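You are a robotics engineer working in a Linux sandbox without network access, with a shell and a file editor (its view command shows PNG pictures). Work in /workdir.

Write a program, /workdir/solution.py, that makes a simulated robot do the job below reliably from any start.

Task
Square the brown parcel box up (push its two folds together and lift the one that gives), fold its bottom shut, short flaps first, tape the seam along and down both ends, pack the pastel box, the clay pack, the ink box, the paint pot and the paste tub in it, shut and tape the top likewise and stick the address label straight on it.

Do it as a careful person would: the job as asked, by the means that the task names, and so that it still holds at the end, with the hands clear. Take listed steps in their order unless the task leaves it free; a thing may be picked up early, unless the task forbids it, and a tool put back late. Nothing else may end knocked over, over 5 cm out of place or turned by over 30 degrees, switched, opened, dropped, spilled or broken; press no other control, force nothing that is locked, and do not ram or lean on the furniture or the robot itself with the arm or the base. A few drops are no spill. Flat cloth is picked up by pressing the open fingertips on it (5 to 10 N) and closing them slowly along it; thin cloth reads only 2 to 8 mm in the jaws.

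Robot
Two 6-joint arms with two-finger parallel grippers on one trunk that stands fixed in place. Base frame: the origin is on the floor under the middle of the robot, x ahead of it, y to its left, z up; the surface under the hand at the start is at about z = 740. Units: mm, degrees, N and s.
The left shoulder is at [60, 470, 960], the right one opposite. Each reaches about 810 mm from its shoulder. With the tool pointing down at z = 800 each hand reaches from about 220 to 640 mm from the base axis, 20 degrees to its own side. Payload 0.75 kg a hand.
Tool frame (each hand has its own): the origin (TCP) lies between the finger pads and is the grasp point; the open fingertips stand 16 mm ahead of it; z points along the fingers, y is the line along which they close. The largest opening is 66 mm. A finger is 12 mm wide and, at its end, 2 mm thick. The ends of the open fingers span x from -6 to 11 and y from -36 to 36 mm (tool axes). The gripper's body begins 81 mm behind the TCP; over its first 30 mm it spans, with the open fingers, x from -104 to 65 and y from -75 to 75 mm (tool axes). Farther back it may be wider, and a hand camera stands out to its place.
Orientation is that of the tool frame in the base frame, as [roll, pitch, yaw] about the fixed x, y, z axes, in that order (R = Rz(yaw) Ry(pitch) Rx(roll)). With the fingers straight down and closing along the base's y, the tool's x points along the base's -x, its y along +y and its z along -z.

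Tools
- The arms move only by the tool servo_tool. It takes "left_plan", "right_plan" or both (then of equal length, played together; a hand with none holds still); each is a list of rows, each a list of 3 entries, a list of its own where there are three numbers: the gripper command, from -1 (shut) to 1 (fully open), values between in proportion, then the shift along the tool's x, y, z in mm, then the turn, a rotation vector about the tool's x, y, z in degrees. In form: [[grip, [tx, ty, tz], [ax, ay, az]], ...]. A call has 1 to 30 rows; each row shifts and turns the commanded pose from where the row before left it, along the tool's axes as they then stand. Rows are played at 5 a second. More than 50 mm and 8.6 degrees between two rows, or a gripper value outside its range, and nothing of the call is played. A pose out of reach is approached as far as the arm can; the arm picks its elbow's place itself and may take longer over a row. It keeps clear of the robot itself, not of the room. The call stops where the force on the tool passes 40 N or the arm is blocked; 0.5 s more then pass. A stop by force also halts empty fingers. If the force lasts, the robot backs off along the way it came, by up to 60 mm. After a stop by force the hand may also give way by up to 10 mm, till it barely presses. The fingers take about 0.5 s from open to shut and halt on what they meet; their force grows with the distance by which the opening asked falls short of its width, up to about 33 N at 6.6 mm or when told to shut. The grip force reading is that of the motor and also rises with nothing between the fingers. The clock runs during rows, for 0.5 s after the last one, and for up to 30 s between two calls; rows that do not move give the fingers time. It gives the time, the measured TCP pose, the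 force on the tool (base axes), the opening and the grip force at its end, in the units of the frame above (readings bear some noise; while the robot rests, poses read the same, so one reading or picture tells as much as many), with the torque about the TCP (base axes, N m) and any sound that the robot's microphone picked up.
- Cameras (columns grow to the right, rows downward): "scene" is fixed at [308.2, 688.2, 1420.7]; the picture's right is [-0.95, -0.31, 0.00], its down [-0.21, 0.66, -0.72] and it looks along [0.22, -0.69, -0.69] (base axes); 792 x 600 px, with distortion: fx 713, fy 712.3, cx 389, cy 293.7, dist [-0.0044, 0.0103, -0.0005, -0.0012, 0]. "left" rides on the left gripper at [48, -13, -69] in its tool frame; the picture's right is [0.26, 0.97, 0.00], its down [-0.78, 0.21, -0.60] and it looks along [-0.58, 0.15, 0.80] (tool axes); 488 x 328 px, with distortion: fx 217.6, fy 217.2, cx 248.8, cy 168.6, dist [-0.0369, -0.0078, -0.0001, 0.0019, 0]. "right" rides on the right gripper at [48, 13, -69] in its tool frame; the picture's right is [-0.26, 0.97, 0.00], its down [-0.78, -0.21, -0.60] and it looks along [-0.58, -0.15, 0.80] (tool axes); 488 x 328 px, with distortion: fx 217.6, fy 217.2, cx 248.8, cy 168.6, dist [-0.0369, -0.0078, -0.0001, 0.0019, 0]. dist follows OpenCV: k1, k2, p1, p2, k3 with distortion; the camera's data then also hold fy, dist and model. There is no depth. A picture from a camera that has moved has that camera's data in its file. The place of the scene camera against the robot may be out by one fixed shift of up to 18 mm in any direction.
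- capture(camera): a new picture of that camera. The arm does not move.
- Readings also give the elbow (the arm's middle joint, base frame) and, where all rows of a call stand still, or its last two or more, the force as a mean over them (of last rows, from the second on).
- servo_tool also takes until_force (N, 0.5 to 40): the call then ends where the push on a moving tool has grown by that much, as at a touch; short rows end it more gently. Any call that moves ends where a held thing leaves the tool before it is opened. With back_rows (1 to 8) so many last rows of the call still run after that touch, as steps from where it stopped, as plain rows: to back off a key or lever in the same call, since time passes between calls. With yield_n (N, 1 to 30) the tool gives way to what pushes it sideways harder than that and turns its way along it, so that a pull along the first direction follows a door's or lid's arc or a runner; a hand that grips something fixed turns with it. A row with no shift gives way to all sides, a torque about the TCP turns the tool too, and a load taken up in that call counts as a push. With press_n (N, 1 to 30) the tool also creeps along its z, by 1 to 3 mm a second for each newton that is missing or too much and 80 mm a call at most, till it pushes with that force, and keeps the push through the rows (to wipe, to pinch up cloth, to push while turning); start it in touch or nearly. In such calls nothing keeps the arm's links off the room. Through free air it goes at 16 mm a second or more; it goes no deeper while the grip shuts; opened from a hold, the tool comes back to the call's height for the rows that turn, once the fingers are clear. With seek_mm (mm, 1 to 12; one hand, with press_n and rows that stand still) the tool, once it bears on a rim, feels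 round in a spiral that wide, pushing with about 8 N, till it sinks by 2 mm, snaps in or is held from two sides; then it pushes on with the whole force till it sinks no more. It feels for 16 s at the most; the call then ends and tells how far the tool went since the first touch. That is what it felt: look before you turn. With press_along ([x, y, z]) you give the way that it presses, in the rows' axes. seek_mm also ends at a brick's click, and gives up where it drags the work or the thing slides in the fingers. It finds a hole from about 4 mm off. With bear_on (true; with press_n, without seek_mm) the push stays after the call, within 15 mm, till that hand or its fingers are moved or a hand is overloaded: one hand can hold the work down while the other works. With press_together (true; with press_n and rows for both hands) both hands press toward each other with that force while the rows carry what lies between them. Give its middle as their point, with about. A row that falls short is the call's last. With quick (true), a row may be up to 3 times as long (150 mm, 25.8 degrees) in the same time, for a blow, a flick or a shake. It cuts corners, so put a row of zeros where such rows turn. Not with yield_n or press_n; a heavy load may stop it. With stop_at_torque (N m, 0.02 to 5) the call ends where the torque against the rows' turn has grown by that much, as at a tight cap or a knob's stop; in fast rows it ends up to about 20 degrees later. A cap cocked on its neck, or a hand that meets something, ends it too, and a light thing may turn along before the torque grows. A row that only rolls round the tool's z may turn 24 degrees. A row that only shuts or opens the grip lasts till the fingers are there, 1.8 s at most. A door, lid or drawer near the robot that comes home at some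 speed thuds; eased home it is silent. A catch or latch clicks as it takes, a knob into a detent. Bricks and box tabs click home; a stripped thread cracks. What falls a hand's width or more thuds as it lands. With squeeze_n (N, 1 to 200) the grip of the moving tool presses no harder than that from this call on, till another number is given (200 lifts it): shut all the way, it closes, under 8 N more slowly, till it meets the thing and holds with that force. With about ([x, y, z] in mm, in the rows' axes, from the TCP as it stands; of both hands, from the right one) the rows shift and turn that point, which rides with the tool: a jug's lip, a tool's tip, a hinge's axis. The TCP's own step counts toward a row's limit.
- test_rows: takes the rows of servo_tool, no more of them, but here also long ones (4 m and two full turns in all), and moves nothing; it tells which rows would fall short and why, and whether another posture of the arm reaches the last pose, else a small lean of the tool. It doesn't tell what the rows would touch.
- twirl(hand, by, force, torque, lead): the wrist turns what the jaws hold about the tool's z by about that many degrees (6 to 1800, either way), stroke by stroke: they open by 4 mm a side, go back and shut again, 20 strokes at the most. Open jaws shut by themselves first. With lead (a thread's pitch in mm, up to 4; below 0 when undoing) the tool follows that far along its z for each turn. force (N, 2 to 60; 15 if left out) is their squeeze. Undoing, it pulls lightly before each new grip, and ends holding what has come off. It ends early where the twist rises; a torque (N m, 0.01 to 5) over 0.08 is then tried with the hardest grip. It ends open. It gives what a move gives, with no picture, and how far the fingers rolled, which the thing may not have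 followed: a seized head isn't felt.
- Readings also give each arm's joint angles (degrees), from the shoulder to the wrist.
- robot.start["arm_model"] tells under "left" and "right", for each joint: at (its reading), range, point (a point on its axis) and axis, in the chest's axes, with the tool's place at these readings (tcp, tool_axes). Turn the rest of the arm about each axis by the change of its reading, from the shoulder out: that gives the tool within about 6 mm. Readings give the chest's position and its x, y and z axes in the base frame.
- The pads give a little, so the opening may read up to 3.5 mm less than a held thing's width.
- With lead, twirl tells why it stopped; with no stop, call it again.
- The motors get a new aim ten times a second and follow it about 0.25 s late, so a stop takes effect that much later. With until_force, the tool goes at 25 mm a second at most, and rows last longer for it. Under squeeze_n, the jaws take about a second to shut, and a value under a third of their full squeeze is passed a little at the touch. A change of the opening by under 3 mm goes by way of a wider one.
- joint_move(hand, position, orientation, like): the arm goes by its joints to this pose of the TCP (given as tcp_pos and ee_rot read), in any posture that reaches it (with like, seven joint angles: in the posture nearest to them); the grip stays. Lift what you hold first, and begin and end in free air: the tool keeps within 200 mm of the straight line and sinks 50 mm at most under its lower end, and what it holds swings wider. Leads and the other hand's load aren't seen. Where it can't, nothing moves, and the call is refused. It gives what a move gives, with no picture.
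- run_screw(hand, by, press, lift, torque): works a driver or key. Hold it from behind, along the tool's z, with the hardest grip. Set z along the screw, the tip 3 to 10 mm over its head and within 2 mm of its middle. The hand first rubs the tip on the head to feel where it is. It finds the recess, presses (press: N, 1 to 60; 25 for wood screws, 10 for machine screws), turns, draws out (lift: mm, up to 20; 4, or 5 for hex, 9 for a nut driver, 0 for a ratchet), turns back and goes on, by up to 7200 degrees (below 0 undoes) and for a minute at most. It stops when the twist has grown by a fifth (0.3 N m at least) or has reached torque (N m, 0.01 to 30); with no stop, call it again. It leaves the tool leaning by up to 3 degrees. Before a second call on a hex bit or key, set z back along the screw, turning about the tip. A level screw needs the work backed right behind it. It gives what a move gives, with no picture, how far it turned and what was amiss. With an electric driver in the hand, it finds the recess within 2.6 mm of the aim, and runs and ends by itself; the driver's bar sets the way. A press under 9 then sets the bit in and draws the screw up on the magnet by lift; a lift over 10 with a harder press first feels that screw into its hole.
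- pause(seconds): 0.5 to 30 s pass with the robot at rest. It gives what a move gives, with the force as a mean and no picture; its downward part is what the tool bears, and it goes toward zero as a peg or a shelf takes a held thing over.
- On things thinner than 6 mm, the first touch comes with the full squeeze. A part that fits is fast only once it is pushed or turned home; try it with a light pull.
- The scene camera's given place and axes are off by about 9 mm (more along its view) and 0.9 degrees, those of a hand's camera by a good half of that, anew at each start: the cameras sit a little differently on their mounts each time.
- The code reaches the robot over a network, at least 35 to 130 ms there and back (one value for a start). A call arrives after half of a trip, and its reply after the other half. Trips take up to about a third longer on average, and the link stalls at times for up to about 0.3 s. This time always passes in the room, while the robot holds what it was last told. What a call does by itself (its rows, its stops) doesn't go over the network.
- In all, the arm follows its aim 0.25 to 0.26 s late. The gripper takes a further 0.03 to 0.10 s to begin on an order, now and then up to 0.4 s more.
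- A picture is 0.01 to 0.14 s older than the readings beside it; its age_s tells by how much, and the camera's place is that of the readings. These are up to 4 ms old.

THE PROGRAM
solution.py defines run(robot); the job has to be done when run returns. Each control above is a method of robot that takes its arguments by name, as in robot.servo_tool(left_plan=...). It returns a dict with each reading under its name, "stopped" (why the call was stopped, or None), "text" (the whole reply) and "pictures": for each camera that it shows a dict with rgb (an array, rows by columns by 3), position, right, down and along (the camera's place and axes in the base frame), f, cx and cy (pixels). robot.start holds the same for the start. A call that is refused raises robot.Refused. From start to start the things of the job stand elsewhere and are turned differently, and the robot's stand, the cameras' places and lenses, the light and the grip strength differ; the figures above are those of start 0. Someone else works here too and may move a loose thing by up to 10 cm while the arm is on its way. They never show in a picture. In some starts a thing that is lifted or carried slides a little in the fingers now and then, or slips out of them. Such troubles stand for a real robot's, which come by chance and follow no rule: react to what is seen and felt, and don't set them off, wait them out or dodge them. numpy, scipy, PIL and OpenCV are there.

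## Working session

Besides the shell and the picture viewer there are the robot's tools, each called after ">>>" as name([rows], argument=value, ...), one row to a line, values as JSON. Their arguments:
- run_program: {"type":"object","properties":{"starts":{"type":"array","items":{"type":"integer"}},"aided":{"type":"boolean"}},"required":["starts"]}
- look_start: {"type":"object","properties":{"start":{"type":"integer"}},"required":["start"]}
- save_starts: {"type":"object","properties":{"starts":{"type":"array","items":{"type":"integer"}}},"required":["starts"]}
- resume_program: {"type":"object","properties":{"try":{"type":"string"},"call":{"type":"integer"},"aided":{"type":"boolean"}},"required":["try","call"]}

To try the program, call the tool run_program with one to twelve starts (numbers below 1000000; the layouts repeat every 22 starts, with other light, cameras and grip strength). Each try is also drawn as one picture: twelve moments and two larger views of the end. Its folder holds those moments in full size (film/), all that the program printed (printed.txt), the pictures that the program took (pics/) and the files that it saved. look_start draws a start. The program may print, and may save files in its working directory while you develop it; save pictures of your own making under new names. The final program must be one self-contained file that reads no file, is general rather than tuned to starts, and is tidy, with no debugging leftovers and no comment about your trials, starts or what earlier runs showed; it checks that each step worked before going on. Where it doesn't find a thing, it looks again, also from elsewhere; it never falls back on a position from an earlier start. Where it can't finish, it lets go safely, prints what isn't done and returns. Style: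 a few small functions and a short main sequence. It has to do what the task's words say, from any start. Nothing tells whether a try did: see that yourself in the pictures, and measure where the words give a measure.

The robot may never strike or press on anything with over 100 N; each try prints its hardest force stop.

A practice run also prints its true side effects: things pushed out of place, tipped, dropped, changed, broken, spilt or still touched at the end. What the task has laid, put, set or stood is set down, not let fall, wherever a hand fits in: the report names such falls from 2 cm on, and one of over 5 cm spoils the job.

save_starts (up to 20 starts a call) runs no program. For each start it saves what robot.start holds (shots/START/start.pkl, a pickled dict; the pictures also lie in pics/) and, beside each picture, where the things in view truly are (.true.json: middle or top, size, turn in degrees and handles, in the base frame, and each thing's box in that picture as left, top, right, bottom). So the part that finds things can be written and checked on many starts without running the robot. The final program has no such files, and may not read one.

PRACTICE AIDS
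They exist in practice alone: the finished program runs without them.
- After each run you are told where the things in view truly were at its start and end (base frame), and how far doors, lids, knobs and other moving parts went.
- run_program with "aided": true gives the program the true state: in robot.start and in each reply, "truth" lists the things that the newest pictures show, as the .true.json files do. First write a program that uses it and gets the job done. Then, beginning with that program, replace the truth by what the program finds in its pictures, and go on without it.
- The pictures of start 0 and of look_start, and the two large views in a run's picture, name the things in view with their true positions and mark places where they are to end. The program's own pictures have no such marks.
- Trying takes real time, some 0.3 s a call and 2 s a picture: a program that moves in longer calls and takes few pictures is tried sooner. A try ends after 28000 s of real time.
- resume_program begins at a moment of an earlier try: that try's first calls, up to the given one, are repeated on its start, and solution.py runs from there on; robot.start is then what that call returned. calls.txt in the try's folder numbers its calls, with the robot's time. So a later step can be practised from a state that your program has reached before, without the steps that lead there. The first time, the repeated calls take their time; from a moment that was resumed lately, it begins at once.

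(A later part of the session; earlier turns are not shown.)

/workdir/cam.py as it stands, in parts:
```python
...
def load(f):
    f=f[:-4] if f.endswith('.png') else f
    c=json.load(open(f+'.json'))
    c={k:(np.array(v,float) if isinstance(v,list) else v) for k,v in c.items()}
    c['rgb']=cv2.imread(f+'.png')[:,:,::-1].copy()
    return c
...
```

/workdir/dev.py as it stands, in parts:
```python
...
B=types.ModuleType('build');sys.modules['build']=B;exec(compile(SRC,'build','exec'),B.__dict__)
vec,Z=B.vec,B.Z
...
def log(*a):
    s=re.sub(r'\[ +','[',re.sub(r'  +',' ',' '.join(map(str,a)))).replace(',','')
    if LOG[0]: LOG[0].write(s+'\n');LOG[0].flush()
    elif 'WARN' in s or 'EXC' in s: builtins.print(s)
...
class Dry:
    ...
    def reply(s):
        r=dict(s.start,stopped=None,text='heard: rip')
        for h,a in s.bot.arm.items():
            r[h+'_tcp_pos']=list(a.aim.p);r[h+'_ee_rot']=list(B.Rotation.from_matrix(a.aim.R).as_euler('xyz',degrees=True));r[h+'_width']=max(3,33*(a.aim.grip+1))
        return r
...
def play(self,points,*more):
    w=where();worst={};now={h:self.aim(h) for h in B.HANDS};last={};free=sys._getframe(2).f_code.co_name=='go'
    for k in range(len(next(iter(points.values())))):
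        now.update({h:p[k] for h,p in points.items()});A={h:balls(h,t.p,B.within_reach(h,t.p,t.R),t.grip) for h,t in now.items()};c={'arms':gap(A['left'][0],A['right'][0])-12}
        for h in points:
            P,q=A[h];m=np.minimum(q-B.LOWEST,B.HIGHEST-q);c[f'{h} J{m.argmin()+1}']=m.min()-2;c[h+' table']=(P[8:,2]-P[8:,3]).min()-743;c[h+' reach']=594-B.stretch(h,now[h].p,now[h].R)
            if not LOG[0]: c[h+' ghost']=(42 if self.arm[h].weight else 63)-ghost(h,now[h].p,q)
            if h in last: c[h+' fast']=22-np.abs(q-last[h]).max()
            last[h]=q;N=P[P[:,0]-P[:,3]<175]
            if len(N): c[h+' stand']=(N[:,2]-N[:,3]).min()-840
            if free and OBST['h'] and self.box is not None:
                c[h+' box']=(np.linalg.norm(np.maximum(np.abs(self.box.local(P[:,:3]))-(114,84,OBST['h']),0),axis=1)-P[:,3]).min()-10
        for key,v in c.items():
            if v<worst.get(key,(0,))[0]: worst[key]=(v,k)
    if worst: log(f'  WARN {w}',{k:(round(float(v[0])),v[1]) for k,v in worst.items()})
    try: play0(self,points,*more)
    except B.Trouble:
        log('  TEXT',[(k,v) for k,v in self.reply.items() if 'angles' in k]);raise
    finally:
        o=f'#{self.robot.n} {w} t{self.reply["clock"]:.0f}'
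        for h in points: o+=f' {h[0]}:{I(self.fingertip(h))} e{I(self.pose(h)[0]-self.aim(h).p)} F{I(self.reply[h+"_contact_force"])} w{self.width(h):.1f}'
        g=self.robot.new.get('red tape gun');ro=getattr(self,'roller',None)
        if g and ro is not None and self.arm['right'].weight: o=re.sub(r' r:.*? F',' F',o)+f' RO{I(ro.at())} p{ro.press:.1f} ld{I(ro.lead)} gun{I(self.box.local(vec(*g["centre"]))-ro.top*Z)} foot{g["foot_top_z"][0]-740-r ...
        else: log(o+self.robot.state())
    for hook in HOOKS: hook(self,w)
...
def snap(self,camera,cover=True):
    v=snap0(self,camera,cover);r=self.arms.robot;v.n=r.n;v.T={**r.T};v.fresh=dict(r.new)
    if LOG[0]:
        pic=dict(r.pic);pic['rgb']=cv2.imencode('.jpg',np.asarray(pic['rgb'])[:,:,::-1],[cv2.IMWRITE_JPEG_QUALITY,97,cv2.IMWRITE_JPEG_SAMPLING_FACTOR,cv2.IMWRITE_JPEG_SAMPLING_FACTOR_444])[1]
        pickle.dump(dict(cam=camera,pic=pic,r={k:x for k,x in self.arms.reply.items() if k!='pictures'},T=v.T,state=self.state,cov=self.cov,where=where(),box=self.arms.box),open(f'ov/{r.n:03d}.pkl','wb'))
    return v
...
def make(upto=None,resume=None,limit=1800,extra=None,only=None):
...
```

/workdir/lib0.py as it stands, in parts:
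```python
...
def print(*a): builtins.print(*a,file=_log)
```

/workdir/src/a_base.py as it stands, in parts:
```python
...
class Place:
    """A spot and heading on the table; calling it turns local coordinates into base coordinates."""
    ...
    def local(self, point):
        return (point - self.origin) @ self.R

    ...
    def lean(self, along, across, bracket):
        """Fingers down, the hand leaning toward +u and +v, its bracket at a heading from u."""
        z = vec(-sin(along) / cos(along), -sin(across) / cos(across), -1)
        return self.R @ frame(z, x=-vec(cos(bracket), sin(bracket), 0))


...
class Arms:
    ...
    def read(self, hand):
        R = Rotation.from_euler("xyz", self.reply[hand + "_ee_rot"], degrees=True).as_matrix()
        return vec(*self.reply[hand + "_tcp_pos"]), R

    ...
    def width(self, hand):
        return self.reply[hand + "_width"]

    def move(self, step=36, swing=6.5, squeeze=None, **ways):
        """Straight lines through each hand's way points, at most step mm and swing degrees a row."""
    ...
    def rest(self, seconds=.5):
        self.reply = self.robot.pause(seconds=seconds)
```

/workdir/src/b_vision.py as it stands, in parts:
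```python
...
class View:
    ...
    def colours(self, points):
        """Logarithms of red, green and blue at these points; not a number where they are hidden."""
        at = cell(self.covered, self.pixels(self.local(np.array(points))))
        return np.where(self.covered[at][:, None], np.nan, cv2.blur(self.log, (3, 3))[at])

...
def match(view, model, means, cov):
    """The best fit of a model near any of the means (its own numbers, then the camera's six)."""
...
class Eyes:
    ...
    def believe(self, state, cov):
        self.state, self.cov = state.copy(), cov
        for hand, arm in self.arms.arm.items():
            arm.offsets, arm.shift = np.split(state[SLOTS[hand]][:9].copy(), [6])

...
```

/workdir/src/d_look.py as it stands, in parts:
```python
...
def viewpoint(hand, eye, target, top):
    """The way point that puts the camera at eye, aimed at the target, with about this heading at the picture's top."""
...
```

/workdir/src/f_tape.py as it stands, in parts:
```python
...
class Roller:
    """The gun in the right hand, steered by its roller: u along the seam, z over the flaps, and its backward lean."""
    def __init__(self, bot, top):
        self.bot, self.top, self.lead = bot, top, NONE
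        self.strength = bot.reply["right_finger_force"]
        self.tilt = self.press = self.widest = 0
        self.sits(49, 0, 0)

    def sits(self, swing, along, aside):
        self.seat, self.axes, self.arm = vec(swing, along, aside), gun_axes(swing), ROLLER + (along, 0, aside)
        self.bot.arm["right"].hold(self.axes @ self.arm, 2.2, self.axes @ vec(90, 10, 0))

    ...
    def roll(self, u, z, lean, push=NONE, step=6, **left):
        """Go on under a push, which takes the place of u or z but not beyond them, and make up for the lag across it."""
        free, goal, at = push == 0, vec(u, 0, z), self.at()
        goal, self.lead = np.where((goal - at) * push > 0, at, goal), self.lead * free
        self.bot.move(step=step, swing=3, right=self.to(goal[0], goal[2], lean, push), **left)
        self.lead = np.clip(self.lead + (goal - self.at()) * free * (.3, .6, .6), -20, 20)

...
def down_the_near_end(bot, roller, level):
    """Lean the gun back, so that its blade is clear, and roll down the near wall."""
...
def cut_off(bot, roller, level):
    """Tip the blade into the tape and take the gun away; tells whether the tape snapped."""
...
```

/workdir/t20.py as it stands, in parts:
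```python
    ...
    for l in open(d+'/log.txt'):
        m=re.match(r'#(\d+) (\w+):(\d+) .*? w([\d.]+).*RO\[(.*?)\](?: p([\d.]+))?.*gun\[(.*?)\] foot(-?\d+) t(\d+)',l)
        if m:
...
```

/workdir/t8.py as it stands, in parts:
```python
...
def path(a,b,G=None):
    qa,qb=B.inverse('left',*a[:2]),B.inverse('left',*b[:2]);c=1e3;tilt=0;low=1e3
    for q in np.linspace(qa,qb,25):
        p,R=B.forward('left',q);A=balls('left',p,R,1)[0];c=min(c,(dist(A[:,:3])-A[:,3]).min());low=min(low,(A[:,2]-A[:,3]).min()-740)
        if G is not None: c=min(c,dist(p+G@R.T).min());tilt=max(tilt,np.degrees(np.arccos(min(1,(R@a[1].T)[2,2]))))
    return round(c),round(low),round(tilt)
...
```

```bash
cd /workdir && cat src/d_look.py; cat src/g_pack.py
```

```text
# ---------------------------------------------------------------- looking

class Worker(Arms):
    """The arms, the eyes and what is known of the job."""

    def __init__(self, robot):
        super().__init__(robot)
        self.box = self.room = self.angle = self.gun = self.gun_home = self.skew = self.aside = None
        self.views, self.put_down = [], {}

    def note(self, *what):
        pass


def release(bot, hand):
    bot.grip(hand, min(OPEN, bot.width(hand) / 33 - .4))
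    bot.move(step=12, **{hand: To(bot.aim(hand).p - 30 * bot.aim(hand).R[:, 2], push=NONE)})


def let_go(bot, hands):
    """Put down what the hands hold, open them and lift them clear."""
    for hand in sorted(hands, reverse=True):
        for _ in range(4):
            if bot.width(hand) < 10:
                bot.put_down.pop(hand, None)
            with suppress(Trouble, bot.robot.Refused):
                bot.put_down.get(hand, partial(release, bot, hand))()
                bot.put_down.pop(hand, None)
                bot.rise(hand, 285)
                break


def attempt(bot, act, *args, hands=HANDS):
    """Tells whether an act went through. If not, the hands have let go, ready for another look."""
    try:
        act(bot, *args)
    except Trouble as trouble:
        print(f"Letting go to look again: {trouble}.")
        let_go(bot, hands)
        if bot.put_down:
            raise
        return False
    return True


def park(hand):
    return To(vec(320, -SIDE[hand] * 330, 1040), DOWN, OPEN)


def viewpoint(hand, eye, target, top):
    """The way point that puts the camera at eye, aimed at the target, with about this heading at the picture's top."""
    side = SIDE[hand]
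    camera = frame(vec(-.58, -.15 * side, .8), x=vec(-.26 * side, .97, 0))
    for spot in np.linspace(eye, vec(380, -side * 200, 1030), 8):
        for roll in sorted(range(-180, 180, 10), key=abs):
            R = frame(target - spot, y=-vec(cos(top), sin(top), 0)) @ Rz(roll) @ Rx(-10) @ camera.T
            p = spot - R @ vec(48, 13 * side, -69)
            if margin(hand, p, R) > 12 and all(x > 220 or z > 900 for x, _, z in p + BULK @ R.T):
                return To(p, R, OPEN)
    raise Trouble(f"the {hand} camera cannot look at {np.round(target)}")


def look(bot, target, **spots):
    """Pictures of the target from spots given as x, y, z from it and the heading at the picture's top."""
    bot.go(**{hand: viewpoint(hand, target + spot[:3], target, spot[3]) for hand, spot in spots.items()})
    bot.rest()
    return [bot.eyes.snap(hand) for hand in spots]


def find(bot, name, model, guesses, doubt, target, rounds, agree=2):
    """Look from one round of spots after the other, and ever wider, until enough pictures agree on where the thing is."""
    bot.views = []
    for spots in rounds:
        wide = bot.views and not callable(guesses)
        bot.views = look(bot, target, **spots) + bot.views
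        found = bot.eyes.locate(bot.views, model, guesses, doubt, agree)
        if found is None and wide:
            found = bot.eyes.locate(bot.views, model, around(guesses), doubt, agree + 1)
        if found is not None:
            return found
    raise Trouble(f"I cannot find the {name}")


def around(guesses):
    """Guesses for a thing that has been pushed away from where it was."""
    steps = [(x, y, yaw) for x in range(-90, 91, 45) for y in range(-90, 91, 45) for yaw in (-12, 0, 12)]
    return [(*np.add(guess[:3], step), *guess[3:]) for guess in guesses[len(guesses) // 2:][:1] for step in steps]


def both(x, y, z, top):
    """A spot for the left camera and its mirror image for the right one."""
    return {"left": (x, y, z, top), "right": (x, -y, z, -top)}


FROM_ABOVE = (both(-30, 150, 330, -20), both(-110, 190, 290, -90), both(30, 140, 290, -50))
FROM_BESIDE = (both(-70, 220, 240, -70), both(10, 210, 260, -90), both(-120, 170, 260, -55))


def find_flat_box(bot, guesses):
    bot.box = Place(*find(bot, "flat box", FLAT_BOX, guesses, (25, 25, 6), Place(*guesses[-1])(0, -90, 0), FROM_ABOVE))


def find_tube(bot, model, angles):
    """Look again for the opened box, which should lie or stand about where it was left."""
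    target, rounds = (bot.box(0, -60, 40), FROM_ABOVE) if model is LYING_BOX else (bot.box(0, 0, 160), FROM_BESIDE)
    guesses = [(*bot.box.pose, angle) for angle in angles]
    *pose, bot.angle = find(bot, "opened box", model, guesses, (16, 16, 5, 4), target, rounds)
    bot.box = Place(*pose)


def find_box(bot, model, height):
    """Look again for the squared box."""
    bot.box = Place(*find(bot, "box", model, [bot.box.pose], (16, 16, 5), bot.box(0, 0, height - 30), FROM_BESIDE))


def find_gun(bot):
    target = vec(500, -400, 770) if bot.gun is None else bot.gun(0, 0, 30)
    rounds = [{"right": spot} for spot in ((-40, 0, 290, 0), (-100, 60, 300, -30), (-20, -60, 280, 40))]

    def guesses(view):
        return [(*(hub - Rz(yaw)[:2, :2] @ (37, 10)), yaw)
                for hub in view.blobs("red", TABLE + 56, target, 230) for yaw in range(-45, 46, 15)]
    bot.gun = Place(*find(bot, "tape gun", GUN, guesses, (10, 10, 6), target, rounds, 1))


def survey(bot):
    """find the box and the tape gun"""
    unlearnt = [hand for hand in HANDS if not bot.eyes.learn_mount(hand)]
    bot.go(left=park("left"), right=park("right"))
    find_gun(bot)
    views, guesses = [], [(455, y, yaw) for y in (-80, 10) for yaw in range(-42, 43, 12)]
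    for spots in FROM_ABOVE[::-1]:
        views += look(bot, vec(455, -100, TABLE), **spots)
        unlearnt = [hand for hand in unlearnt if not bot.eyes.learn_mount(hand)]
    likeliest = bot.eyes.vote(views, FLAT_BOX, guesses, (35, 35, 5))
    found = bot.eyes.locate(views[::-1], FLAT_BOX, likeliest, (25, 25, 5))
    if found is None:
        find_flat_box(bot, guesses + [(455, 0, 0)])
    else:
        bot.box = Place(*found)


# ---------------------------------------------------------------- moving the box

PACKING, SHUTTING = Place(382, 26, -25), Place(403, -62, -31)


def between_hands(place, u, z, roll, pitch=40, off=0, force=0):
    """The open left fingers and the shut right ones on opposite long walls; the left ones steer the box's roll."""
    left = place.R @ frame(vec(0, -cos(pitch), -sin(pitch)), x=Z) @ Rz(roll)
    right = Rz(-8) @ frame(vec(0, cos(35), -sin(35)), x=Z)
    return {"left": tip(place(u, 83.4 + off + 6 * sin(pitch), z), left, OPEN, force * (Z / 16 - place.v)),
            "right": tip(place(u, -86.4 - off, z), right, SHUT, force * (Z / 16 + place.v))}


def clasp(bot, u, z, roll, force):
    box = bot.box
    bot.go(**between_hands(box, u, 190, roll, 35, off=45))
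    bot.move(**between_hands(box, u, z, roll, off=15))
    bot.settle(*HANDS)
    bot.move(step=5, **together(between_hands(box, u, z, roll), between_hands(box, u, z, roll, force=force)))


def unclasp(bot, place, u, z, model=OPEN_BOX, height=BOTTOM):
    bot.move(step=8, **between_hands(place, u, z, 180, off=25))
    bot.move(**between_hands(place, u, 220, 180, 32, off=70))
    bot.box = place
    find_box(bot, model, height)


def slide_box(bot, goal, model=OPEN_BOX, height=BOTTOM):
    z = 100 if model in (UPTURNED_BOX, UPTURNED_WALLS) else 55
    for _ in range(3):
        if bot.box.near(goal.pose, 14, 5):
            return
        clasp(bot, -15, z, 180, 6)
        bot.move(step=10, **between_hands(goal, -15, z, 180, force=6))
        unclasp(bot, goal, -15, z, model, height)
    if not bot.box.near(goal.pose, 25, 9):
        raise Trouble("the box does not slide")


def turn_over(bot):
    """turn the box over"""
    air = Place(425, -25, -28)
    clasp(bot, -35, 100, 0, 8)
    bot.move(step=15, swing=4, **together(between_hands(bot.box, -35, 160, 0, force=8), between_hands(air, 0, 175, 0, 0, force=8)))
    bot.move(swing=7.6, **together(*(between_hands(air, 0, 175, roll, 0, force=8) for roll in range(15, 181, 15))))
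    bot.move(step=15, swing=4, **between_hands(PACKING, 35, 125, 180, force=8))
    bot.move(step=8, **between_hands(PACKING, 35, 61, 180, force=8))
    unclasp(bot, PACKING, 35, 61)
    slide_box(bot, PACKING)


# ---------------------------------------------------------------- packing

UPRIGHT = np.diag([1., -1, -1])
OVER_TRAY = vec(510, 305, TABLE + 30)
OVER_GOODS = ((-50, 0, 290, 10), (0, 80, 240, 25), (-100, -20, 245, 25), (30, -20, 280, 15))


def colour_spots(view, good):
    return view.blobs(good.model.colour, good.model.groups(0, 0, 0)[0][:, 2].mean(), OVER_TRAY, 280)


def find_good(bot, good, first):
    """Look over the tray, and then straight at what seems to be the good, until two pictures agree."""
    def guesses(view):
        return [(*spot, yaw) for spot in colour_spots(view, good) for yaw in range(0, good.symmetry, 15)]
    target, bot.views = OVER_TRAY, []
    for k in range(first, first + 8):
        bot.views = look(bot, target, left=OVER_GOODS[k % 4]) + bot.views[:3]
        found = bot.eyes.locate(bot.views, good.model, guesses, (12, 12, 6))
        if found is not None:
            return Place(*found)
        glimpse = bot.eyes.locate(bot.views[:1], good.model, guesses, (12, 12, 6), 1, 6)
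        if glimpse is not None:
            target = vec(glimpse[0], max(glimpse[1], 250), OVER_TRAY[2])
        elif k % 4 == 3:
            target = OVER_TRAY + vec(90, 0, 0) * (-1) ** (first + k // 4)
    raise Trouble(f"I cannot find the {good.name}")


def grip_on(good, place, R):
    return place(0, 0, TRAY + good.size[2] - good.depth) - 14 * R[:, 2]


def choose_grip(good, place, others, box):
    """The tool axes that reach the good with least roll, clear of the others and the box, and turn least on the way."""
    options, packed = [], inverse("left", *over_spot(box, good, 1, 60)[:2])[5]
    for k in range(0, 360, good.symmetry):
        for roll in range(-30, 31, 6):
            R = Rz(place.yaw + k) @ Rx(roll) @ Ry(good.tool[1]) @ UPRIGHT
            p = grip_on(good, place, R)
            if min(margin("left", p, R), margin("left", p - 80 * R[:, 2], R), margin("left", p + 100 * Z, R)) > 6:
                parts = p + np.array([(52, -13, -60), (0, 36, 10), (0, -36, 10)]) @ R.T
                room = min([max(np.hypot(*(part - top)[:2]) - 35, part[2] - top[2]) for part in parts for top in others] + [20])
                bulk = box.local(p + np.vstack([BULK, BULK - 80 * Z]) @ R.T)
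                gap = np.linalg.norm(np.maximum(np.abs(bulk) - (114, 84, BOTTOM), 0), axis=1).min() - 28
                options.append((abs(roll) + abs(inverse("left", p, R)[5] - packed) / 30 - room - 1.5 * min(gap, 25), R))
    if not options:
        raise Trouble(f"the {good.name} is out of reach")
    return min(options, key=lambda option: option[0])[1]


def pick_good(bot, good, others, first_look):
    """Grip a good after a close last look, and lift it."""
    place = find_good(bot, good, first_look)
    tops = [vec(*spot, TABLE + TRAY + other.size[2]) for other in others for view in bot.views for spot in colour_spots(view, other)[:1]]
    R = choose_grip(good, place, tops, bot.box)
    p = grip_on(good, place, R) - 80 * R[:, 2]
    bot.go(left=To(p + 90 * Z, eased("left", p + 90 * Z, R), OPEN))
    bot.move(left=To(p, R))
    bot.settle("left")
    for back in (45, 0):
        found = bot.eyes.fit(bot.eyes.snap("left"), good.model, [place.pose], (6, 6, 3), 8)
        if found is None:
            raise Trouble(f"the {good.name} is no longer where it was")
        place, R = Place(*found), Rz(found[2] - place.yaw) @ R
        bot.move(step=12, left=To(grip_on(good, place, R) - back * R[:, 2], R))
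    bot.settle("left")
    bot.grip("left", SHUT)
    check_hold(bot, good)
    bot.put_down["left"] = partial(put_back, bot, bot.aim("left"))
    bot.move(left=To(bot.aim("left").p + 40 * Z))
    bot.rise("left", 260)
    check_hold(bot, good)


def put_back(bot, grip):
    """Set what the left hand still holds down where it was gripped."""
    above = vec(*grip.p[:2], TABLE + 260)
    bot.rise("left", 260)
    bot.go(left=To(above, eased("left", above, grip.R)))
    bot.move(step=15, left=[To(grip.p + 40 * Z, grip.R), grip])
    release(bot, "left")


def check_hold(bot, good):
    if not -6 < bot.width("left") - good.size[1] < 4:
        raise Trouble(f"the {good.name} is not in the fingers")


def over_spot(box, good, share, z):
    """The way point that holds a good z over the box's floor, and this share of the way from the middle to its spot."""
    R = box.R @ Rz(good.tool[0]) @ Ry(good.tool[1]) @ UPRIGHT
    p = box(share * good.spot[0], share * good.spot[1], 6 + z + good.size[2] - good.depth) - 14 * R[:, 2]
    return To(p, within_reach("left", p, R, 9))


WAY_IN = ((.45, 188), (.5, 140), (.72, 100), (.9, 60), (.97, 32))


def watch_box(bot):
    """The right camera checks that the box still stands where it is thought to."""
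    found = bot.eyes.fit(bot.eyes.snap("right"), OPEN_BOX, [bot.box.pose], (12, 12, 4))
    if found is None or not bot.box.near(found, 14, 5):
        raise Trouble("the box is no longer where it was")


def put_in(bot, good):
    """Lower a good onto its spot; if it meets something on the way, try again a little to either side."""
    way = [over_spot(bot.box, good, *at) for at in WAY_IN]
    high = way[0].p + vec(-10, 30, 45)
    high = To(high, within_reach("left", high, way[0].R, 9))
    bot.go(left=high)
    bot.move(left=way[0])
    bot.settle("left")
    bot.move(step=15, left=way[1:])
    bot.settle("left")
    for share in (1, 1.1, .9):
        bot.move(step=6, left=[over_spot(bot.box, good, share, z) for z in (30, 0)])
        if (bot.pose("left")[0] - bot.aim("left").p)[2] < 11:
            break
    else:
        raise Trouble(f"the {good.name} does not reach the floor of the box")
    check_hold(bot, good)
    del bot.put_down["left"]
    bot.grip("left", min(1, (good.size[1] + 12) / 33 - 1))
    bot.move(step=15, left=[*way[::-1], high])


def pack_good(bot, good, others, first_look):
    pick_good(bot, good, others, first_look)
    watch_box(bot)
    put_in(bot, good)


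def stand_by(bot):
    bot.go(right=viewpoint("right", bot.box(0, 0, 370) + vec(-40, -310, 0), bot.box(0, 0, 120), 80))


def pack(bot):
    """pack the goods"""
    stand_by(bot)
    for k, good in enumerate(GOODS):
        for tries in range(5):
            if attempt(bot, pack_good, good, GOODS[k + 1:], tries, hands=["left"]):
                break
            find_box(bot, OPEN_BOX, BOTTOM)
            stand_by(bot)
        else:
            raise Trouble(f"I cannot get the {good.name} into the box")


def to_shutting(bot):
    """slide the packed box to where both hands can shut it"""
    find_box(bot, OPEN_BOX, BOTTOM)
    slide_box(bot, SHUTTING)
```

```bash
cd /workdir; sed -n '140,175p' dev.py; cat mkdev.py; grep "^== " runs/096_start58/log.txt runs/096_start51/log.txt runs/096_start77/log.txt runs/096_start82/log.txt; nproc
```

```text
        if resume and not dry:
            proxy.n,proxy.T,state=pickle.load(open(f'/workdir/runs/{resume[0]}/{resume[1]}.pkl','rb'));bot=B.Worker(proxy);eyes=state.pop('eyes');bot.__dict__.update(state);bot.eyes.state,bot.eyes.cov=eyes;first=names.index(resume[1]) if resume[1] in names else 0;[setattr(a,'sag',getattr(a,'sag',np.zeros(6))) for a in bot.arm.values()]
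        else: bot=B.Worker(proxy)
        if dry: robot.bot=bot
        step=None
        try:
            for step in only or B.STEPS[first:names.index(upto)+1 if upto else None]:
                log(f'== {step.__name__} #{proxy.n} real {time.time()-t0:.0f}')
                OBST['h']=HEIGHTS.get(step.__name__)
                if not dry: pickle.dump((proxy.n,proxy.T,{**{k:v for k,v in vars(bot).items() if k not in('robot','eyes','reply','roller','views')},'reply':{k:v for k,v in bot.reply.items() if k!='pictures'},'eyes':(bot.eyes.state,bot.eyes.cov)}),open(f'{step.__name__}.pkl','wb'))
                step(bot)
            if extra: extra(bot)
            builtins.print('DONE',f'{time.time()-t0:.0f}s');log('== done',bot.eyes.state[:12],bot.eyes.state[15:27])
        except Exception as e:
            tb=[f'{x.name}:{x.lineno}' for x in traceback.extract_tb(e.__traceback__)[1:9]]
            log('EXC',repr(e)[:200],tb);dry or builtins.print('EXC',step and step.__name__,repr(e)[:120])
            if not dry and not isinstance(e,SystemError): proxy.capture(camera='scene')
        signal.alarm(0)
    return run
HEIGHTS={'square_up':252,'fold_bottom':252,'tape_bottom':176,'turn_over':176,'pack':172,'to_shutting':172,'fold_top':172,'tape_top':95,'label':95}
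import glob,sys,re
s=open('dev.py').read();SRC=''.join(open(f).read() for f in sorted(glob.glob('src/*.py')))
s=s.replace("SRC=''.join(open(f).read() for f in sorted(glob.glob('/workdir/src/*.py')))",'SRC='+repr(SRC))
open('solution.py','w').write(s+'run=make(%s)\n'%(sys.argv[1] if sys.argv[1:] else 'limit=2800'))
runs/096_start58/log.txt:== survey #0 real 0
runs/096_start58/log.txt:== make_room #20 real 61
runs/096_start58/log.txt:== open_up #20 real 61
runs/096_start58/log.txt:== stand_on_end #53 real 197
runs/096_start58/log.txt:== square_up #71 real 251
runs/096_start58/log.txt:== fold_bottom #89 real 306
runs/096_start58/log.txt:== tape_bottom #112 real 387
runs/096_start51/log.txt:== survey #0 real 0
runs/096_start51/log.txt:== make_room #20 real 60
runs/096_start51/log.txt:== open_up #39 real 110
runs/096_start51/log.txt:== stand_on_end #74 real 247
runs/096_start51/log.txt:== square_up #91 real 299
runs/096_start51/log.txt:== fold_bottom #109 real 348
runs/096_start51/log.txt:== tape_bottom #133 real 428
runs/096_start51/log.txt:== turn_over #412 real 1390
runs/096_start51/log.txt:== pack #427 real 1436
runs/096_start51/log.txt:== to_shutting #582 real 1754
runs/096_start51/log.txt:== fold_top #599 real 1793
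runs/096_start51/log.txt:== tape_top #623 real 1879
runs/096_start77/log.txt:== survey #0 real 0
runs/096_start77/log.txt:== make_room #20 real 60
runs/096_start77/log.txt:== open_up #38 real 110
runs/096_start77/log.txt:== stand_on_end #73 real 251
runs/096_start77/log.txt:== square_up #92 real 300
runs/096_start77/log.txt:== fold_bottom #110 real 350
runs/096_start77/log.txt:== tape_bottom #134 real 432
runs/096_start82/log.txt:== survey #0 real 0
runs/096_start82/log.txt:== make_room #20 real 61
runs/096_start82/log.txt:== open_up #38 real 109
runs/096_start82/log.txt:== stand_on_end #130 real 392
runs/096_start82/log.txt:== square_up #147 real 438
runs/096_start82/log.txt:== fold_bottom #164 real 485
runs/096_start82/log.txt:== tape_bottom #187 real 565
runs/096_start82/log.txt:== turn_over #255 real 788
runs/096_start82/log.txt:== pack #282 real 875
runs/096_start82/log.txt:== to_shutting #429 real 1193
runs/096_start82/log.txt:== fold_top #446 real 1236
runs/096_start82/log.txt:== tape_top #469 real 1329
runs/096_start82/log.txt:== label #680 real 2054
runs/096_start82/log.txt:== straighten_gun #735 real 2216
runs/096_start82/log.txt:== done [0.1 -0.5 0.7 -0.9 -0.6 -0.3 -5.4 -2.6 -0.1 -6.5 -4.5 1. ] [0. 0. 0.1 0.6 0.1 0.6 -1.2 -1.9 2.2 -1.9 -1.6 -2.4]
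2
```

```bash
cd /workdir && sed -n '/^class Eyes/,$p' src/b_vision.py; head -c 600 runs/096_start58/calls.txt; for s in 58 77 78; do grep -E "fit orange" runs/096_start$s/log.txt | head -2; done
```

```text
class Eyes:
    """Finds things in pictures, and learns from each find where the arms and cameras truly are."""

    def __init__(self, arms):
        self.arms = arms
        self.state, self.cov = np.zeros(36), np.diag(vec(*ARM_DOUBT, *ARM_DOUBT, 12, 12, 12, .6, .6, .6) ** 2)
        for hand in HANDS:
            p = vec(420, -SIDE[hand] * 120, 850)
            link = np.zeros((3, 36))
            link[:, SLOTS[hand]][:, :9] = np.hstack([jacobian(hand, inverse(hand, p, DOWN), p)[:3], np.eye(3)])
            self.cov = np.linalg.inv(np.linalg.inv(self.cov) + link.T @ link / 5 ** 2)

    def snap(self, camera, cover=True):
        view = View(self.arms.robot.capture(camera=camera)["pictures"][camera], camera)
        link = np.eye(6)
        if camera in HANDS:
            p, R = self.arms.read(camera)
            link = np.hstack([jacobian(camera, inverse(camera, p, R), view.eye), np.eye(6, 3), block_diag(R, R)])
            mount = block_diag(R, R) @ self.state[SLOTS[camera]][9:]
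            for finger in fingers(p, R, self.arms.width(camera), 2.1) if cover else ():
                view.cover(view.pixels(view.local(finger, mount)))
        view.link = np.zeros((6, 36))
        view.link[:, SLOTS[camera]] = link
        view.fix, view.play = view.link @ self.state[:36], PLAY
        return view

    def learn_mount(self, hand):
        """Where the camera sits on the hand, from where it shows the open fingers."""
        view = self.snap(hand, cover=False)
        view.link[:, SLOTS[hand]][:, :9] = 0
        view.play = PLAY / 100
        shape = fingers(*self.arms.read(hand), self.arms.width(hand))
        return self.fit(view, Model(lambda: shape, "black", .2, .36), [()], ()) is not None

    def believe(self, state, cov):
        self.state, self.cov = state.copy(), cov
        for hand, arm in self.arms.arm.items():
            arm.offsets, arm.shift = np.split(state[SLOTS[hand]][:9].copy(), [6])

    def forget(self, doubt=()):
        """Drop the thing last followed, and make room for another with this doubt."""
        self.state = np.append(self.state[:36], np.zeros(len(doubt)))
        self.cov = block_diag(self.cov[:36, :36], *np.square(doubt))

    def fit(self, view, model, guesses=None, doubt=None, least=12):
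        """Find a model near one of the guesses, or with none the thing last found. Gives its numbers or None."""
        if guesses is not None:
            self.forget(doubt)
        count = len(self.state) - 36
        link = np.roll(block_diag(view.link, np.eye(count)), count, axis=0)
        cov = link @ self.cov @ link.T + block_diag(np.zeros((count, count)), view.play)
        means = [np.append(guess, view.link @ self.state[:36]) for guess in ([self.state[36:]] if guesses is None else guesses)]
        if not means:
            return None
        found, mean = match(view, model, means, cov)
        self.last = found
        if found.quality < model.good or found.seen < least:
            return None
        gain = self.cov @ link.T @ np.linalg.inv(cov)
        self.state[36:] = mean[:-6]
        self.believe(self.state + gain @ (found.x - mean), self.cov - gain @ (cov - found.cov) @ gain.T)
        view.fix = found.x[-6:]
        return self.state[36:].copy()

    def vote(self, views, model, guesses, doubt):
        """The one guess that most views lead to, for a thing that has parts which look alike."""
        state, cov, finds = self.state, self.cov, []
        for view in views:
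            finds.append(self.fit(view, model, guesses, doubt))
            self.believe(state, cov)
        finds = [found for found in finds if found is not None]
        return sorted(finds, key=lambda found: np.abs(np.subtract(finds, found)).sum())[:1]

    def locate(self, views, model, guesses, doubt, agree=2, least=12):
        """Find a model in at least so many of the views. Gives its numbers or None."""
        state, cov = self.state, self.cov
        for first in views[:len(views) - agree + 1]:
            if self.fit(first, model, guesses(first) if callable(guesses) else guesses, doubt, least) is not None:
                if 1 + sum(self.fit(view, model) is not None for view in views if view is not first) >= agree:
                    return self.state[36:].copy()
            self.believe(state, cov)
        return None
1 0.1 s capture
2 0.4 s capture
3 3.0 s servo_tool
4 8.9 s servo_tool
5 10.1 s pause
6 10.2 s capture
7 17.1 s servo_tool
8 20.3 s servo_tool
9 21.4 s pause
10 21.7 s capture
11 21.9 s capture
12 24.7 s servo_tool
13 25.8 s pause
14 25.9 s capture
15 26.1 s capture
16 32.8 s servo_tool
17 35.0 s servo_tool
18 36.2 s pause
19 36.3 s capture
20 36.4 s capture
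21 45.0 s servo_tool
22 47.6 s servo_tool
23 49.3 s servo_tool
24 50.3 s servo_tool
25 52.4 s servo_tool
26 54.2 s servo_tool
27 56.4 s servo_tool
28 57.5 s servo_tool
29 58.7 s servo_tool
30 64.3 s servo_tool
31 67.2 s servo_tool
32 69.2 s fit orange #129 left ok q0.51 n28 s9 x[48.8 -3. -0.7] err[0.8 87.1 34.3] 0.0s
 fit orange #131 left ok q0.50 n26 s8 x[48.7 -2.8 -1.1] err[0.7 87.3 33.9] 0.0s
 fit orange #149 left ok q0.45 n26 s7 x[47. -1.2 -0.4] err[-9.4 88.8 33.6] 0.0s
 fit orange #151 left ok q0.45 n26 s7 x[46.8 -1.3 -1. ] err[-9.6 88.8 33. ] 0.0s
 fit orange #150 left ok q0.47 n27 s7 x[49.3 0. -1.4] err[3.7 83.9 32.6] 0.0s
 fit orange #152 left ok q0.47 n26 s7 x[48.9 0.7 -2.4] err[3.4 84.6 31.6] 0.0s
```

```bash
cd /workdir && cat > /tmp/p.py <<'E'
s=open('dev.py').read()
s=s.replace("""t{g["tilt"]}';log(o)""","""t{g["tilt"]} y{g["yaw"]-self.box.yaw:.0f} b{(self.robot.T["box"]["yaw"]-self.box.yaw+90)%180-90:.0f} bu{self.box.local(vec(*self.robot.T["box inside"]["top"]))[0]:.0f}';log(o)""")
open('dev.py','w').write(s)
E
python3 /tmp/p.py; cat > xp.py <<'E'
import sys;sys.path.insert(0,'/workdir')
from dev import *
import dev
CASES={('096_start58',152,'tape_bottom'),('096_start77',172,'tape_bottom'),('096_start78',173,'tape_bottom'),('096_start51',172,'tape_bottom'),('096_start82',508,'tape_top')}
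def go(robot,act):
    for name,call,step in CASES:
        L=open(f'/workdir/runs/{name}/log.txt').read().split('\n');k=next(i for i,l in enumerate(L) if l.startswith(f'#{call} '))
        if abs(float(re.search(r' t(\d+) ',L[k])[1])-robot.start['clock'])<.8: break
    else: raise SystemExit('which?')
    arr=lambda key,l:vec(*map(float,re.search(key+r'\[(.*?)\]',l)[1].split()))
    def trial(bot):
        top=B.BOTTOM if step=='tape_bottom' else B.TOP
        fit=[l for l in L[:k] if 'fit orange' in l][-1];d=pickle.load(open(f'/workdir/runs/{name}/ov/{re.search("#([0-9]+)",fit)[1]}.pkl','rb'))
        bot.eyes.believe(d['state'],d['cov']);u=arr('RO',[l for l in L[:k] if 'up_the_far_end:15' in l][-1])[0]
        bot.box=box=B.Place(*d['box'](u-107,0,0)[:2],d['box'].yaw);bot.reply=robot.start
        ro=B.Roller(bot,top);ro.sits(*arr(' x',fit));ro.lead=arr('ld',L[k]);ro.tilt=1;level=ro.at()[2]
        for h,to in(('right',ro.to(-98,level,8,-7*Z)),('left',B.tip(box(-30,48,top+3),box.lean(-10,40,-100),0,-10*Z))):
            for _ in range(40): bot.arm[h].row(to._replace(grip=-1 if h=='right' else 0))
        print(name,'strength',ro.strength,'level',level)
        act(bot,ro,level)
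        bot.rest();B.tape_shows_left(bot,top)
    make(resume=(name,step),only=[trial])(robot)
    for l in open('log.txt'): print(re.sub(r' l:\[.*? w[\d.]+| t\d+(?= F)| ld\[.*?\]|down_the_','',l.rstrip())[:130])
def left_only(bot,top):
    box=bot.box;bot.go(left=B.viewpoint('left',box(-225,90,215+top/2),box(-110,0,top),box.yaw-30));bot.rest();v=bot.eyes.snap('left')
    def y(z):
        _,g,b=v.colours([box(-114,w,top-z) for w in(-52,-9,9,52)]).T;return (g-b)[1:3].min()-np.fmin(*(g-b)[::3])
    log('LEN',[z for z in range(8,90,4) if y(z)>.08][-1:])
B.tape_shows_left=left_only
E
cp solution.py /tmp/fallback_solution.py; cat > solution.py <<'E'
import sys;sys.path.insert(0,'/workdir')
from xp import *
from build import *
def act(bot,roller,level):
    down_the_near_end(bot,roller,level)
    for tilt in (-1,5):
        roller.tilt=tilt
        for z in (38,51): roller.roll(-105,level-z,67,2.5*X,4)
    roller.tilt=2
    for f in (3,3.5,4):
        for z in (38,51): roller.roll(-105,level-z,67,f*X,4)
    cut_off(bot,roller,level)
def run(robot): go(robot,act)
E
```

```text
(no output)
```

>>> resume_program(try="096_start58", call=152, aided=true)

```text
start 58: the program ran to its end; ended at 358 s after 29 calls; force stops 0; side effects: pc gun is still touched; picture: runs/097_start58/film.png
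truly, at the start (base frame, mm): brown parcel box middle [465.0, 25.0, 742.0], turned -90.0 degrees; pastel box middle [519.0, 267.0, 757.0], turned 114.0 degrees; brown parcel box inside top [425.0, 25.0, 823.0], turned -90.0 degrees; clay pack middle [610.0, 259.0, 760.0], turned 114.0 degrees; ink box middle [685.0, 287.0, 773.0], turned 114.0 degrees; paint pot middle [568.0, 355.0, 769.0], turned -156.0 degrees; paste tub middle [647.0, 374.0, 764.0], turned -156.0 degrees; address label middle [679.0, -130.0, 815.0], turned -90.0 degrees; brown parcel box back bottom flap middle [379.0, -135.0, 751.0], turned to 0.0 degrees (shut 90.0, open 0.0); brown parcel box front bottom flap middle [379.0, 25.0, 742.0], turned to 0.0 degrees (shut 90.0, open 0.0); brown parcel box left bottom flap middle [383.0, 55.0, 748.0], turned to 0.0 degrees (shut 90.0, open 0.0); brown parcel box back wall middle [465.0, -135.0, 751.0], turned to 178.0 degrees (shut 90.0, open 0.0); brown parcel box left wall middle [465.0, 55.0, 748.0], turned to 2.0 degrees (shut 90.0, open 0.0); brown parcel box back top flap middle [551.0, -135.0, 751.0], turned to 0.0 degrees (shut 90.0, open 0.0); brown parcel box front top flap middle [551.0, 25.0, 742.0], turned to 0.0 degrees (shut 90.0, open 0.0); brown parcel box left top flap middle [547.0, 55.0, 748.0], turned to 0.0 degrees (shut 90.0, open 0.0)
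truly, at the end (base frame, mm): brown parcel box middle [453.0, -17.0, 866.0], turned 145.0 degrees; pastel box middle [519.0, 267.0, 757.0], turned 114.0 degrees; brown parcel box inside top [406.0, -83.0, 906.0], turned 145.0 degrees; clay pack middle [610.0, 259.0, 760.0], turned 114.0 degrees; ink box middle [685.0, 287.0, 773.0], turned 114.0 degrees; paint pot middle [568.0, 355.0, 769.0], turned -156.0 degrees; paste tub middle [647.0, 374.0, 764.0], turned -156.0 degrees; address label middle [679.0, -130.0, 815.0], turned -90.0 degrees; red tape gun middle [355.0, -231.0, 1119.0], turned -158.0 degrees; brown parcel box right bottom flap middle [346.0, -42.0, 908.0], turned to 90.0 degrees (shut 90.0, open 0.0); brown parcel box right wall middle [314.0, -18.0, 866.0], turned to 89.1 degrees (shut 90.0, open 0.0); brown parcel box front bottom flap middle [429.0, -50.0, 912.0], turned to 90.3 degrees (shut 90.0, open 0.0); brown parcel box right top flap middle [314.0, -18.0, 784.0], turned to 0.2 degrees (shut 90.0, open 0.0); brown parcel box back bottom flap middle [380.0, -115.0, 912.0], turned to 89.7 degrees (shut 90.0, open 0.0); brown parcel box back wall middle [356.0, -149.0, 866.0], turned to 90.9 degrees (shut 90.0, open 0.0); brown parcel box left bottom flap middle [463.0, -124.0, 908.0], turned to 90.0 degrees (shut 90.0, open 0.0)
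truly, parts that move: brown parcel box back bottom flap turns from 90 (shut) to 0 (open) degrees: 0 at the start, -10.3 to 90.3 on the way, 89.7 at the end; brown parcel box front bottom flap turns from 90 (shut) to 0 (open) degrees: 0 at the start, -4.5 to 90.3 on the way, 90.3 at the end; brown parcel box left bottom flap turns from 90 (shut) to 0 (open) degrees: 0 at the start, 0 to 113.8 on the way, 90 at the end; brown parcel box back wall turns from 90 (shut) to 0 (open) degrees: 178 at the start, 55.6 to 178 on the way, 90.9 at the end; brown parcel box left wall turns from 90 (shut) to 0 (open) degrees: 2 at the start, 2 to 124.4 on the way, 89.1 at the end; brown parcel box back top flap turns from 90 (shut) to 0 (open) degrees: 0 at the start, -2.3 to 2.7 on the way, -0.2 at the end; brown parcel box front top flap turns from 90 (shut) to 0 (open) degrees: 0 at the start, -1.8 to 6 on the way, 1.8 at the end; brown parcel box left top flap turns from 90 (shut) to 0 (open) degrees: 0 at the start, 0 to 1.1 on the way, 0.2 at the end
near_end:3 F[1 -4 -4] w22.0 RO[-126 3 0] p0.0 gun[-185 -3 128] foot-26 t89 y-4 b-1 bu4
#114 near_end:3 F[1 -7 -5] w22.0 RO[-134 5 10] p0.0 gun[-229 -3 112] foot-16 t90 y-3 b-1 bu4
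#115 near_end:5 F[1 -9 -4] w22.0 RO[-134 4 0] p0.0 gun[-242 -4 90] foot-24 t90 y-3 b-1 bu4
#116 near_end:5 F[-1 2 -2] w22.0 RO[-134 1 -5] p0.0 gun[-240 -6 85] foot-29 t90 y-3 b-1 bu4
 #117 heard: rip
#117 near_end:6 F[-3 12 -5] w22.0 RO[-130 2 -11] p0.0 gun[-237 -7 79] foot-37 t91 y-3 b-1 bu3
#118 near_end:9 F[0 -7 -3] w22.1 RO[-129 0 -9] p2.5 gun[-235 -8 79] foot-38 t91 y-3 b-1 bu3
 #119 heard: rip
#119 near_end:9 F[-4 4 -3] w22.0 RO[-127 0 -10] p2.5 gun[-235 -8 76] foot-42 t92 y-4 b-1 bu3
#120 near_end:9 F[-4 2 -2] w22.0 RO[-127 1 -22] p2.5 gun[-234 -9 65] foot-53 t92 y-3 b-1 bu3
#121 near_end:9 F[-4 3 -2] w22.0 RO[-127 1 -34] p2.5 gun[-234 -9 53] foot-66 t92 y-3 b-1 bu3
 #122 heard: rip
#122 ? F[-4 11 -6] w22.7 RO[-122 -1 -26] p2.5 gun[-230 -17 58] foot-66 t93 y-3 b-1 bu3
#123 ? F[-4 8 -4] w22.7 RO[-121 0 -36] p2.5 gun[-229 -18 48] foot-77 t93 y-2 b-1 bu3
#124 ? F[0 -7 -4] w23.3 RO[-117 1 -19] p2.5 gun[-227 -5 65] foot-64 t93 y-10 b-1 bu3
#125 ? F[-3 4 -3] w23.6 RO[-115 -1 -34] p2.5 gun[-226 -8 48] foot-82 t93 y-12 b-1 bu3
#126 ? F[-5 11 -7] w24.3 RO[-111 1 -24] p2.5 gun[-222 -14 56] foot-78 t95 y-11 b-1 bu3
#127 ? F[-5 10 -4] w24.4 RO[-110 0 -33] p2.5 gun[-221 -17 47] foot-88 t95 y-11 b-1 bu3
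#128 ? F[-3 4 -7] w24.9 RO[-108 2 -23] p2.5 gun[-220 -16 57] foot-80 t96 y-12 b-1 bu3
#129 ? F[-4 3 -2] w25.0 RO[-106 -1 -31] p2.5 gun[-219 -19 47] foot-90 t96 y-13 b-1 bu3
#130 ? F[-4 5 -7] w25.2 RO[-105 0 -24] p2.5 gun[-217 -19 55] foot-85 t97 y-14 b-1 bu3
#131 ? F[-5 4 -2] w25.8 RO[-103 -1 -31] p2.5 gun[-216 -21 46] foot-94 t96 y-15 b-1 bu3
 #132 heard: snap
#132 cut_off:4 F[-3 10 -6] w25.9 RO[-95 0 -34] p2.5 gun[-196 -19 61] foot-90 t92 y-19 b-1 bu3
#133 cut_off:4 F[-2 10 -6] w25.9 RO[-94 1 -35] p2.3 gun[-182 -19 72] foot-85 t90 y-21 b-1 bu3
#134 cut_off:4 F[-3 10 -4] w25.9 RO[-94 -1 -32] p2.3 gun[-170 -20 84] foot-78 t88 y-24 b-1 bu3
#135 cut_off:8 F[1 9 -2] w23.5 RO[-169 2 -24] p2.3 gun[-193 -2 109] foot-57 t89 y-6 b-1 bu3
#136 cut_off:9 F[4 3 -1] w22.3 RO[1 -150 72] p2.3 gun[49 -150 204] foot47 t86 y-120 b0 bu3
#138 ? t355 RO[-1 -150 71] p2.3 gun[48 -151 203] foot46 t87 y-123 b0 bu3
#139 ? t356 RO[-1 -150 71] p2.3 gun[47 -152 203] foot46 t87 y-123 b0 bu3
LEN [68]
== done [0.4 -0.7 0.6 -1.6 -1.3 -3.4 -3.4 0.6 -2.3 -3.4 0.1 1.8] [0.4 -0.2 0.7 -1.2 3. -2.9 8.6 5.5 0.6 -6.8 -5.3 3.4]
```

```bash
cd /workdir && python3 - <<'E'
s=open('xp.py').read()
s=s.replace("""    for l in open('log.txt'): print(re.sub(r' l:\\[.*? w[\\d.]+| t\\d+(?= F)| ld\\[.*?\\]|down_the_','',l.rstrip())[:130])""","""    o=''
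    for l in open('log.txt'):
        m=re.match(r'#\\d+ (\\S+) .*? w([\\d.]+).*RO\\[(.*?)\\].*foot(-?\\d+) t(\\d+) y(-?\\d+)',l)
        if m and int(m[4])<-28: o+=f' {m[1][0]}{m[3].split()[0]},{m[3].split()[2]} w{m[2]} f{m[4]} t{m[5]} y{m[6]};'
        elif 'heard' in l: o+=''.join(w[0].upper() for w in re.findall('rip|snap|thud',l))
        elif 'LEN' in l or 'EXC' in l or 'WARN' in l: o+=l
    print(o)""")
open('xp.py','w').write(s)
E
cat > solution.py <<'E'
import sys;sys.path.insert(0,'/workdir')
from xp import *
from build import *
def act(bot,roller,level):
    bot.move(step=4, squeeze=20, right=[roller.to(-112, level, 10, -6 * Z), roller.to(-126, level - 4, 12, -2 * Z)])
    roller.lead, roller.tilt = NONE, 0
    bot.move(step=5, swing=4, right=[roller.to(-134, level - 8, 16), roller.to(-135, level - 16, 60)])
    for _ in range(2):
        roller.roll(-135, level - 26, 69)
    roller.roll(-124, level - 26, 69, left=To(push=-10 * Z - 2 * bot.box.u))
    w0=bot.width('right')
    for z in (30, 32, 41, 50):
        pried=max(bot.width('right')-w0,0);roller.tilt=-2*pried
        roller.roll(-105, level - z+6*pried, 69+2*pried,3.5*X,4)
    roller.press,roller.widest=2.5,99
    cut_off(bot,roller,level);print(bot.reply['right_finger_force'])
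def run(robot): go(robot,act)
E
```

```text
(no output)
```

>>> resume_program(try="096_start58", call=152, aided=true)

```text
start 58: the program ran to its end; ended at 345 s after 20 calls; force stops 0; side effects: pc gun is still touched; picture: runs/098_start58/film.png
truly, at the start (base frame, mm): brown parcel box middle [465.0, 25.0, 742.0], turned -90.0 degrees; pastel box middle [519.0, 267.0, 757.0], turned 114.0 degrees; brown parcel box inside top [425.0, 25.0, 823.0], turned -90.0 degrees; clay pack middle [610.0, 259.0, 760.0], turned 114.0 degrees; ink box middle [685.0, 287.0, 773.0], turned 114.0 degrees; paint pot middle [568.0, 355.0, 769.0], turned -156.0 degrees; paste tub middle [647.0, 374.0, 764.0], turned -156.0 degrees; address label middle [679.0, -130.0, 815.0], turned -90.0 degrees; brown parcel box back bottom flap middle [379.0, -135.0, 751.0], turned to 0.0 degrees (shut 90.0, open 0.0); brown parcel box front bottom flap middle [379.0, 25.0, 742.0], turned to 0.0 degrees (shut 90.0, open 0.0); brown parcel box left bottom flap middle [383.0, 55.0, 748.0], turned to 0.0 degrees (shut 90.0, open 0.0); brown parcel box back wall middle [465.0, -135.0, 751.0], turned to 178.0 degrees (shut 90.0, open 0.0); brown parcel box left wall middle [465.0, 55.0, 748.0], turned to 2.0 degrees (shut 90.0, open 0.0); brown parcel box back top flap middle [551.0, -135.0, 751.0], turned to 0.0 degrees (shut 90.0, open 0.0); brown parcel box front top flap middle [551.0, 25.0, 742.0], turned to 0.0 degrees (shut 90.0, open 0.0); brown parcel box left top flap middle [547.0, 55.0, 748.0], turned to 0.0 degrees (shut 90.0, open 0.0)
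truly, at the end (base frame, mm): brown parcel box middle [452.0, -19.0, 866.0], turned 144.0 degrees; pastel box middle [519.0, 267.0, 757.0], turned 114.0 degrees; brown parcel box inside top [405.0, -85.0, 906.0], turned 144.0 degrees; clay pack middle [610.0, 259.0, 760.0], turned 114.0 degrees; ink box middle [685.0, 287.0, 773.0], turned 114.0 degrees; paint pot middle [568.0, 355.0, 769.0], turned -156.0 degrees; paste tub middle [647.0, 374.0, 764.0], turned -156.0 degrees; address label middle [679.0, -130.0, 815.0], turned -90.0 degrees; red tape gun middle [352.0, -239.0, 1119.0], turned 134.0 degrees; brown parcel box right bottom flap middle [345.0, -44.0, 908.0], turned to 90.0 degrees (shut 90.0, open 0.0); brown parcel box right wall middle [313.0, -20.0, 866.0], turned to 89.1 degrees (shut 90.0, open 0.0); brown parcel box front bottom flap middle [428.0, -52.0, 912.0], turned to 90.3 degrees (shut 90.0, open 0.0); brown parcel box right top flap middle [313.0, -20.0, 784.0], turned to 0.2 degrees (shut 90.0, open 0.0); brown parcel box back bottom flap middle [379.0, -117.0, 912.0], turned to 89.8 degrees (shut 90.0, open 0.0); brown parcel box back wall middle [355.0, -151.0, 866.0], turned to 90.9 degrees (shut 90.0, open 0.0); brown parcel box left bottom flap middle [462.0, -126.0, 908.0], turned to 90.0 degrees (shut 90.0, open 0.0)
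truly, parts that move: brown parcel box back bottom flap turns from 90 (shut) to 0 (open) degrees: 0 at the start, 0 to 90 on the way, 89.8 at the end; brown parcel box front bottom flap turns from 90 (shut) to 0 (open) degrees: 0 at the start, 0 to 90.3 on the way, 90.3 at the end; brown parcel box left bottom flap turns from 90 (shut) to 0 (open) degrees: 0 at the start, 0 to 90 on the way, 90 at the end; brown parcel box back wall turns from 90 (shut) to 0 (open) degrees: 178 at the start, 90.9 to 178 on the way, 90.9 at the end; brown parcel box left wall turns from 90 (shut) to 0 (open) degrees: 2 at the start, 2 to 89.1 on the way, 89.1 at the end; brown parcel box back top flap turns from 90 (shut) to 0 (open) degrees: 0 at the start, 0 to 0 on the way, 0 at the end; brown parcel box front top flap turns from 90 (shut) to 0 (open) degrees: 0 at the start, 0 to 2.5 on the way, 1.5 at the end; brown parcel box left top flap turns from 90 (shut) to 0 (open) degrees: 0 at the start, 0 to 0 on the way, 0 at the end
096_start58 strength 23.7 level 16.62546114640145
24.7
DONE 81s
R ?-134,-4 w22.0 f-29 t91 y-1; ?-130,-12 w22.0 f-38 t92 y0; ?-128,-8 w22.1 f-39 t93 y-1;R ?-125,-14 w22.1 f-48 t93 y-2; ?-124,-20 w22.8 f-57 t94 y-3; ?-120,-28 w23.3 f-74 t95 y-3; c-113,-34 w23.0 f-79 t93 y-3; c-107,-33 w23.7 f-78 t93 y-4;S c-106,-35 w24.0 f-77 t92 y-4; c-168,-24 w23.1 f-56 t92 y5;LEN [48]
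```

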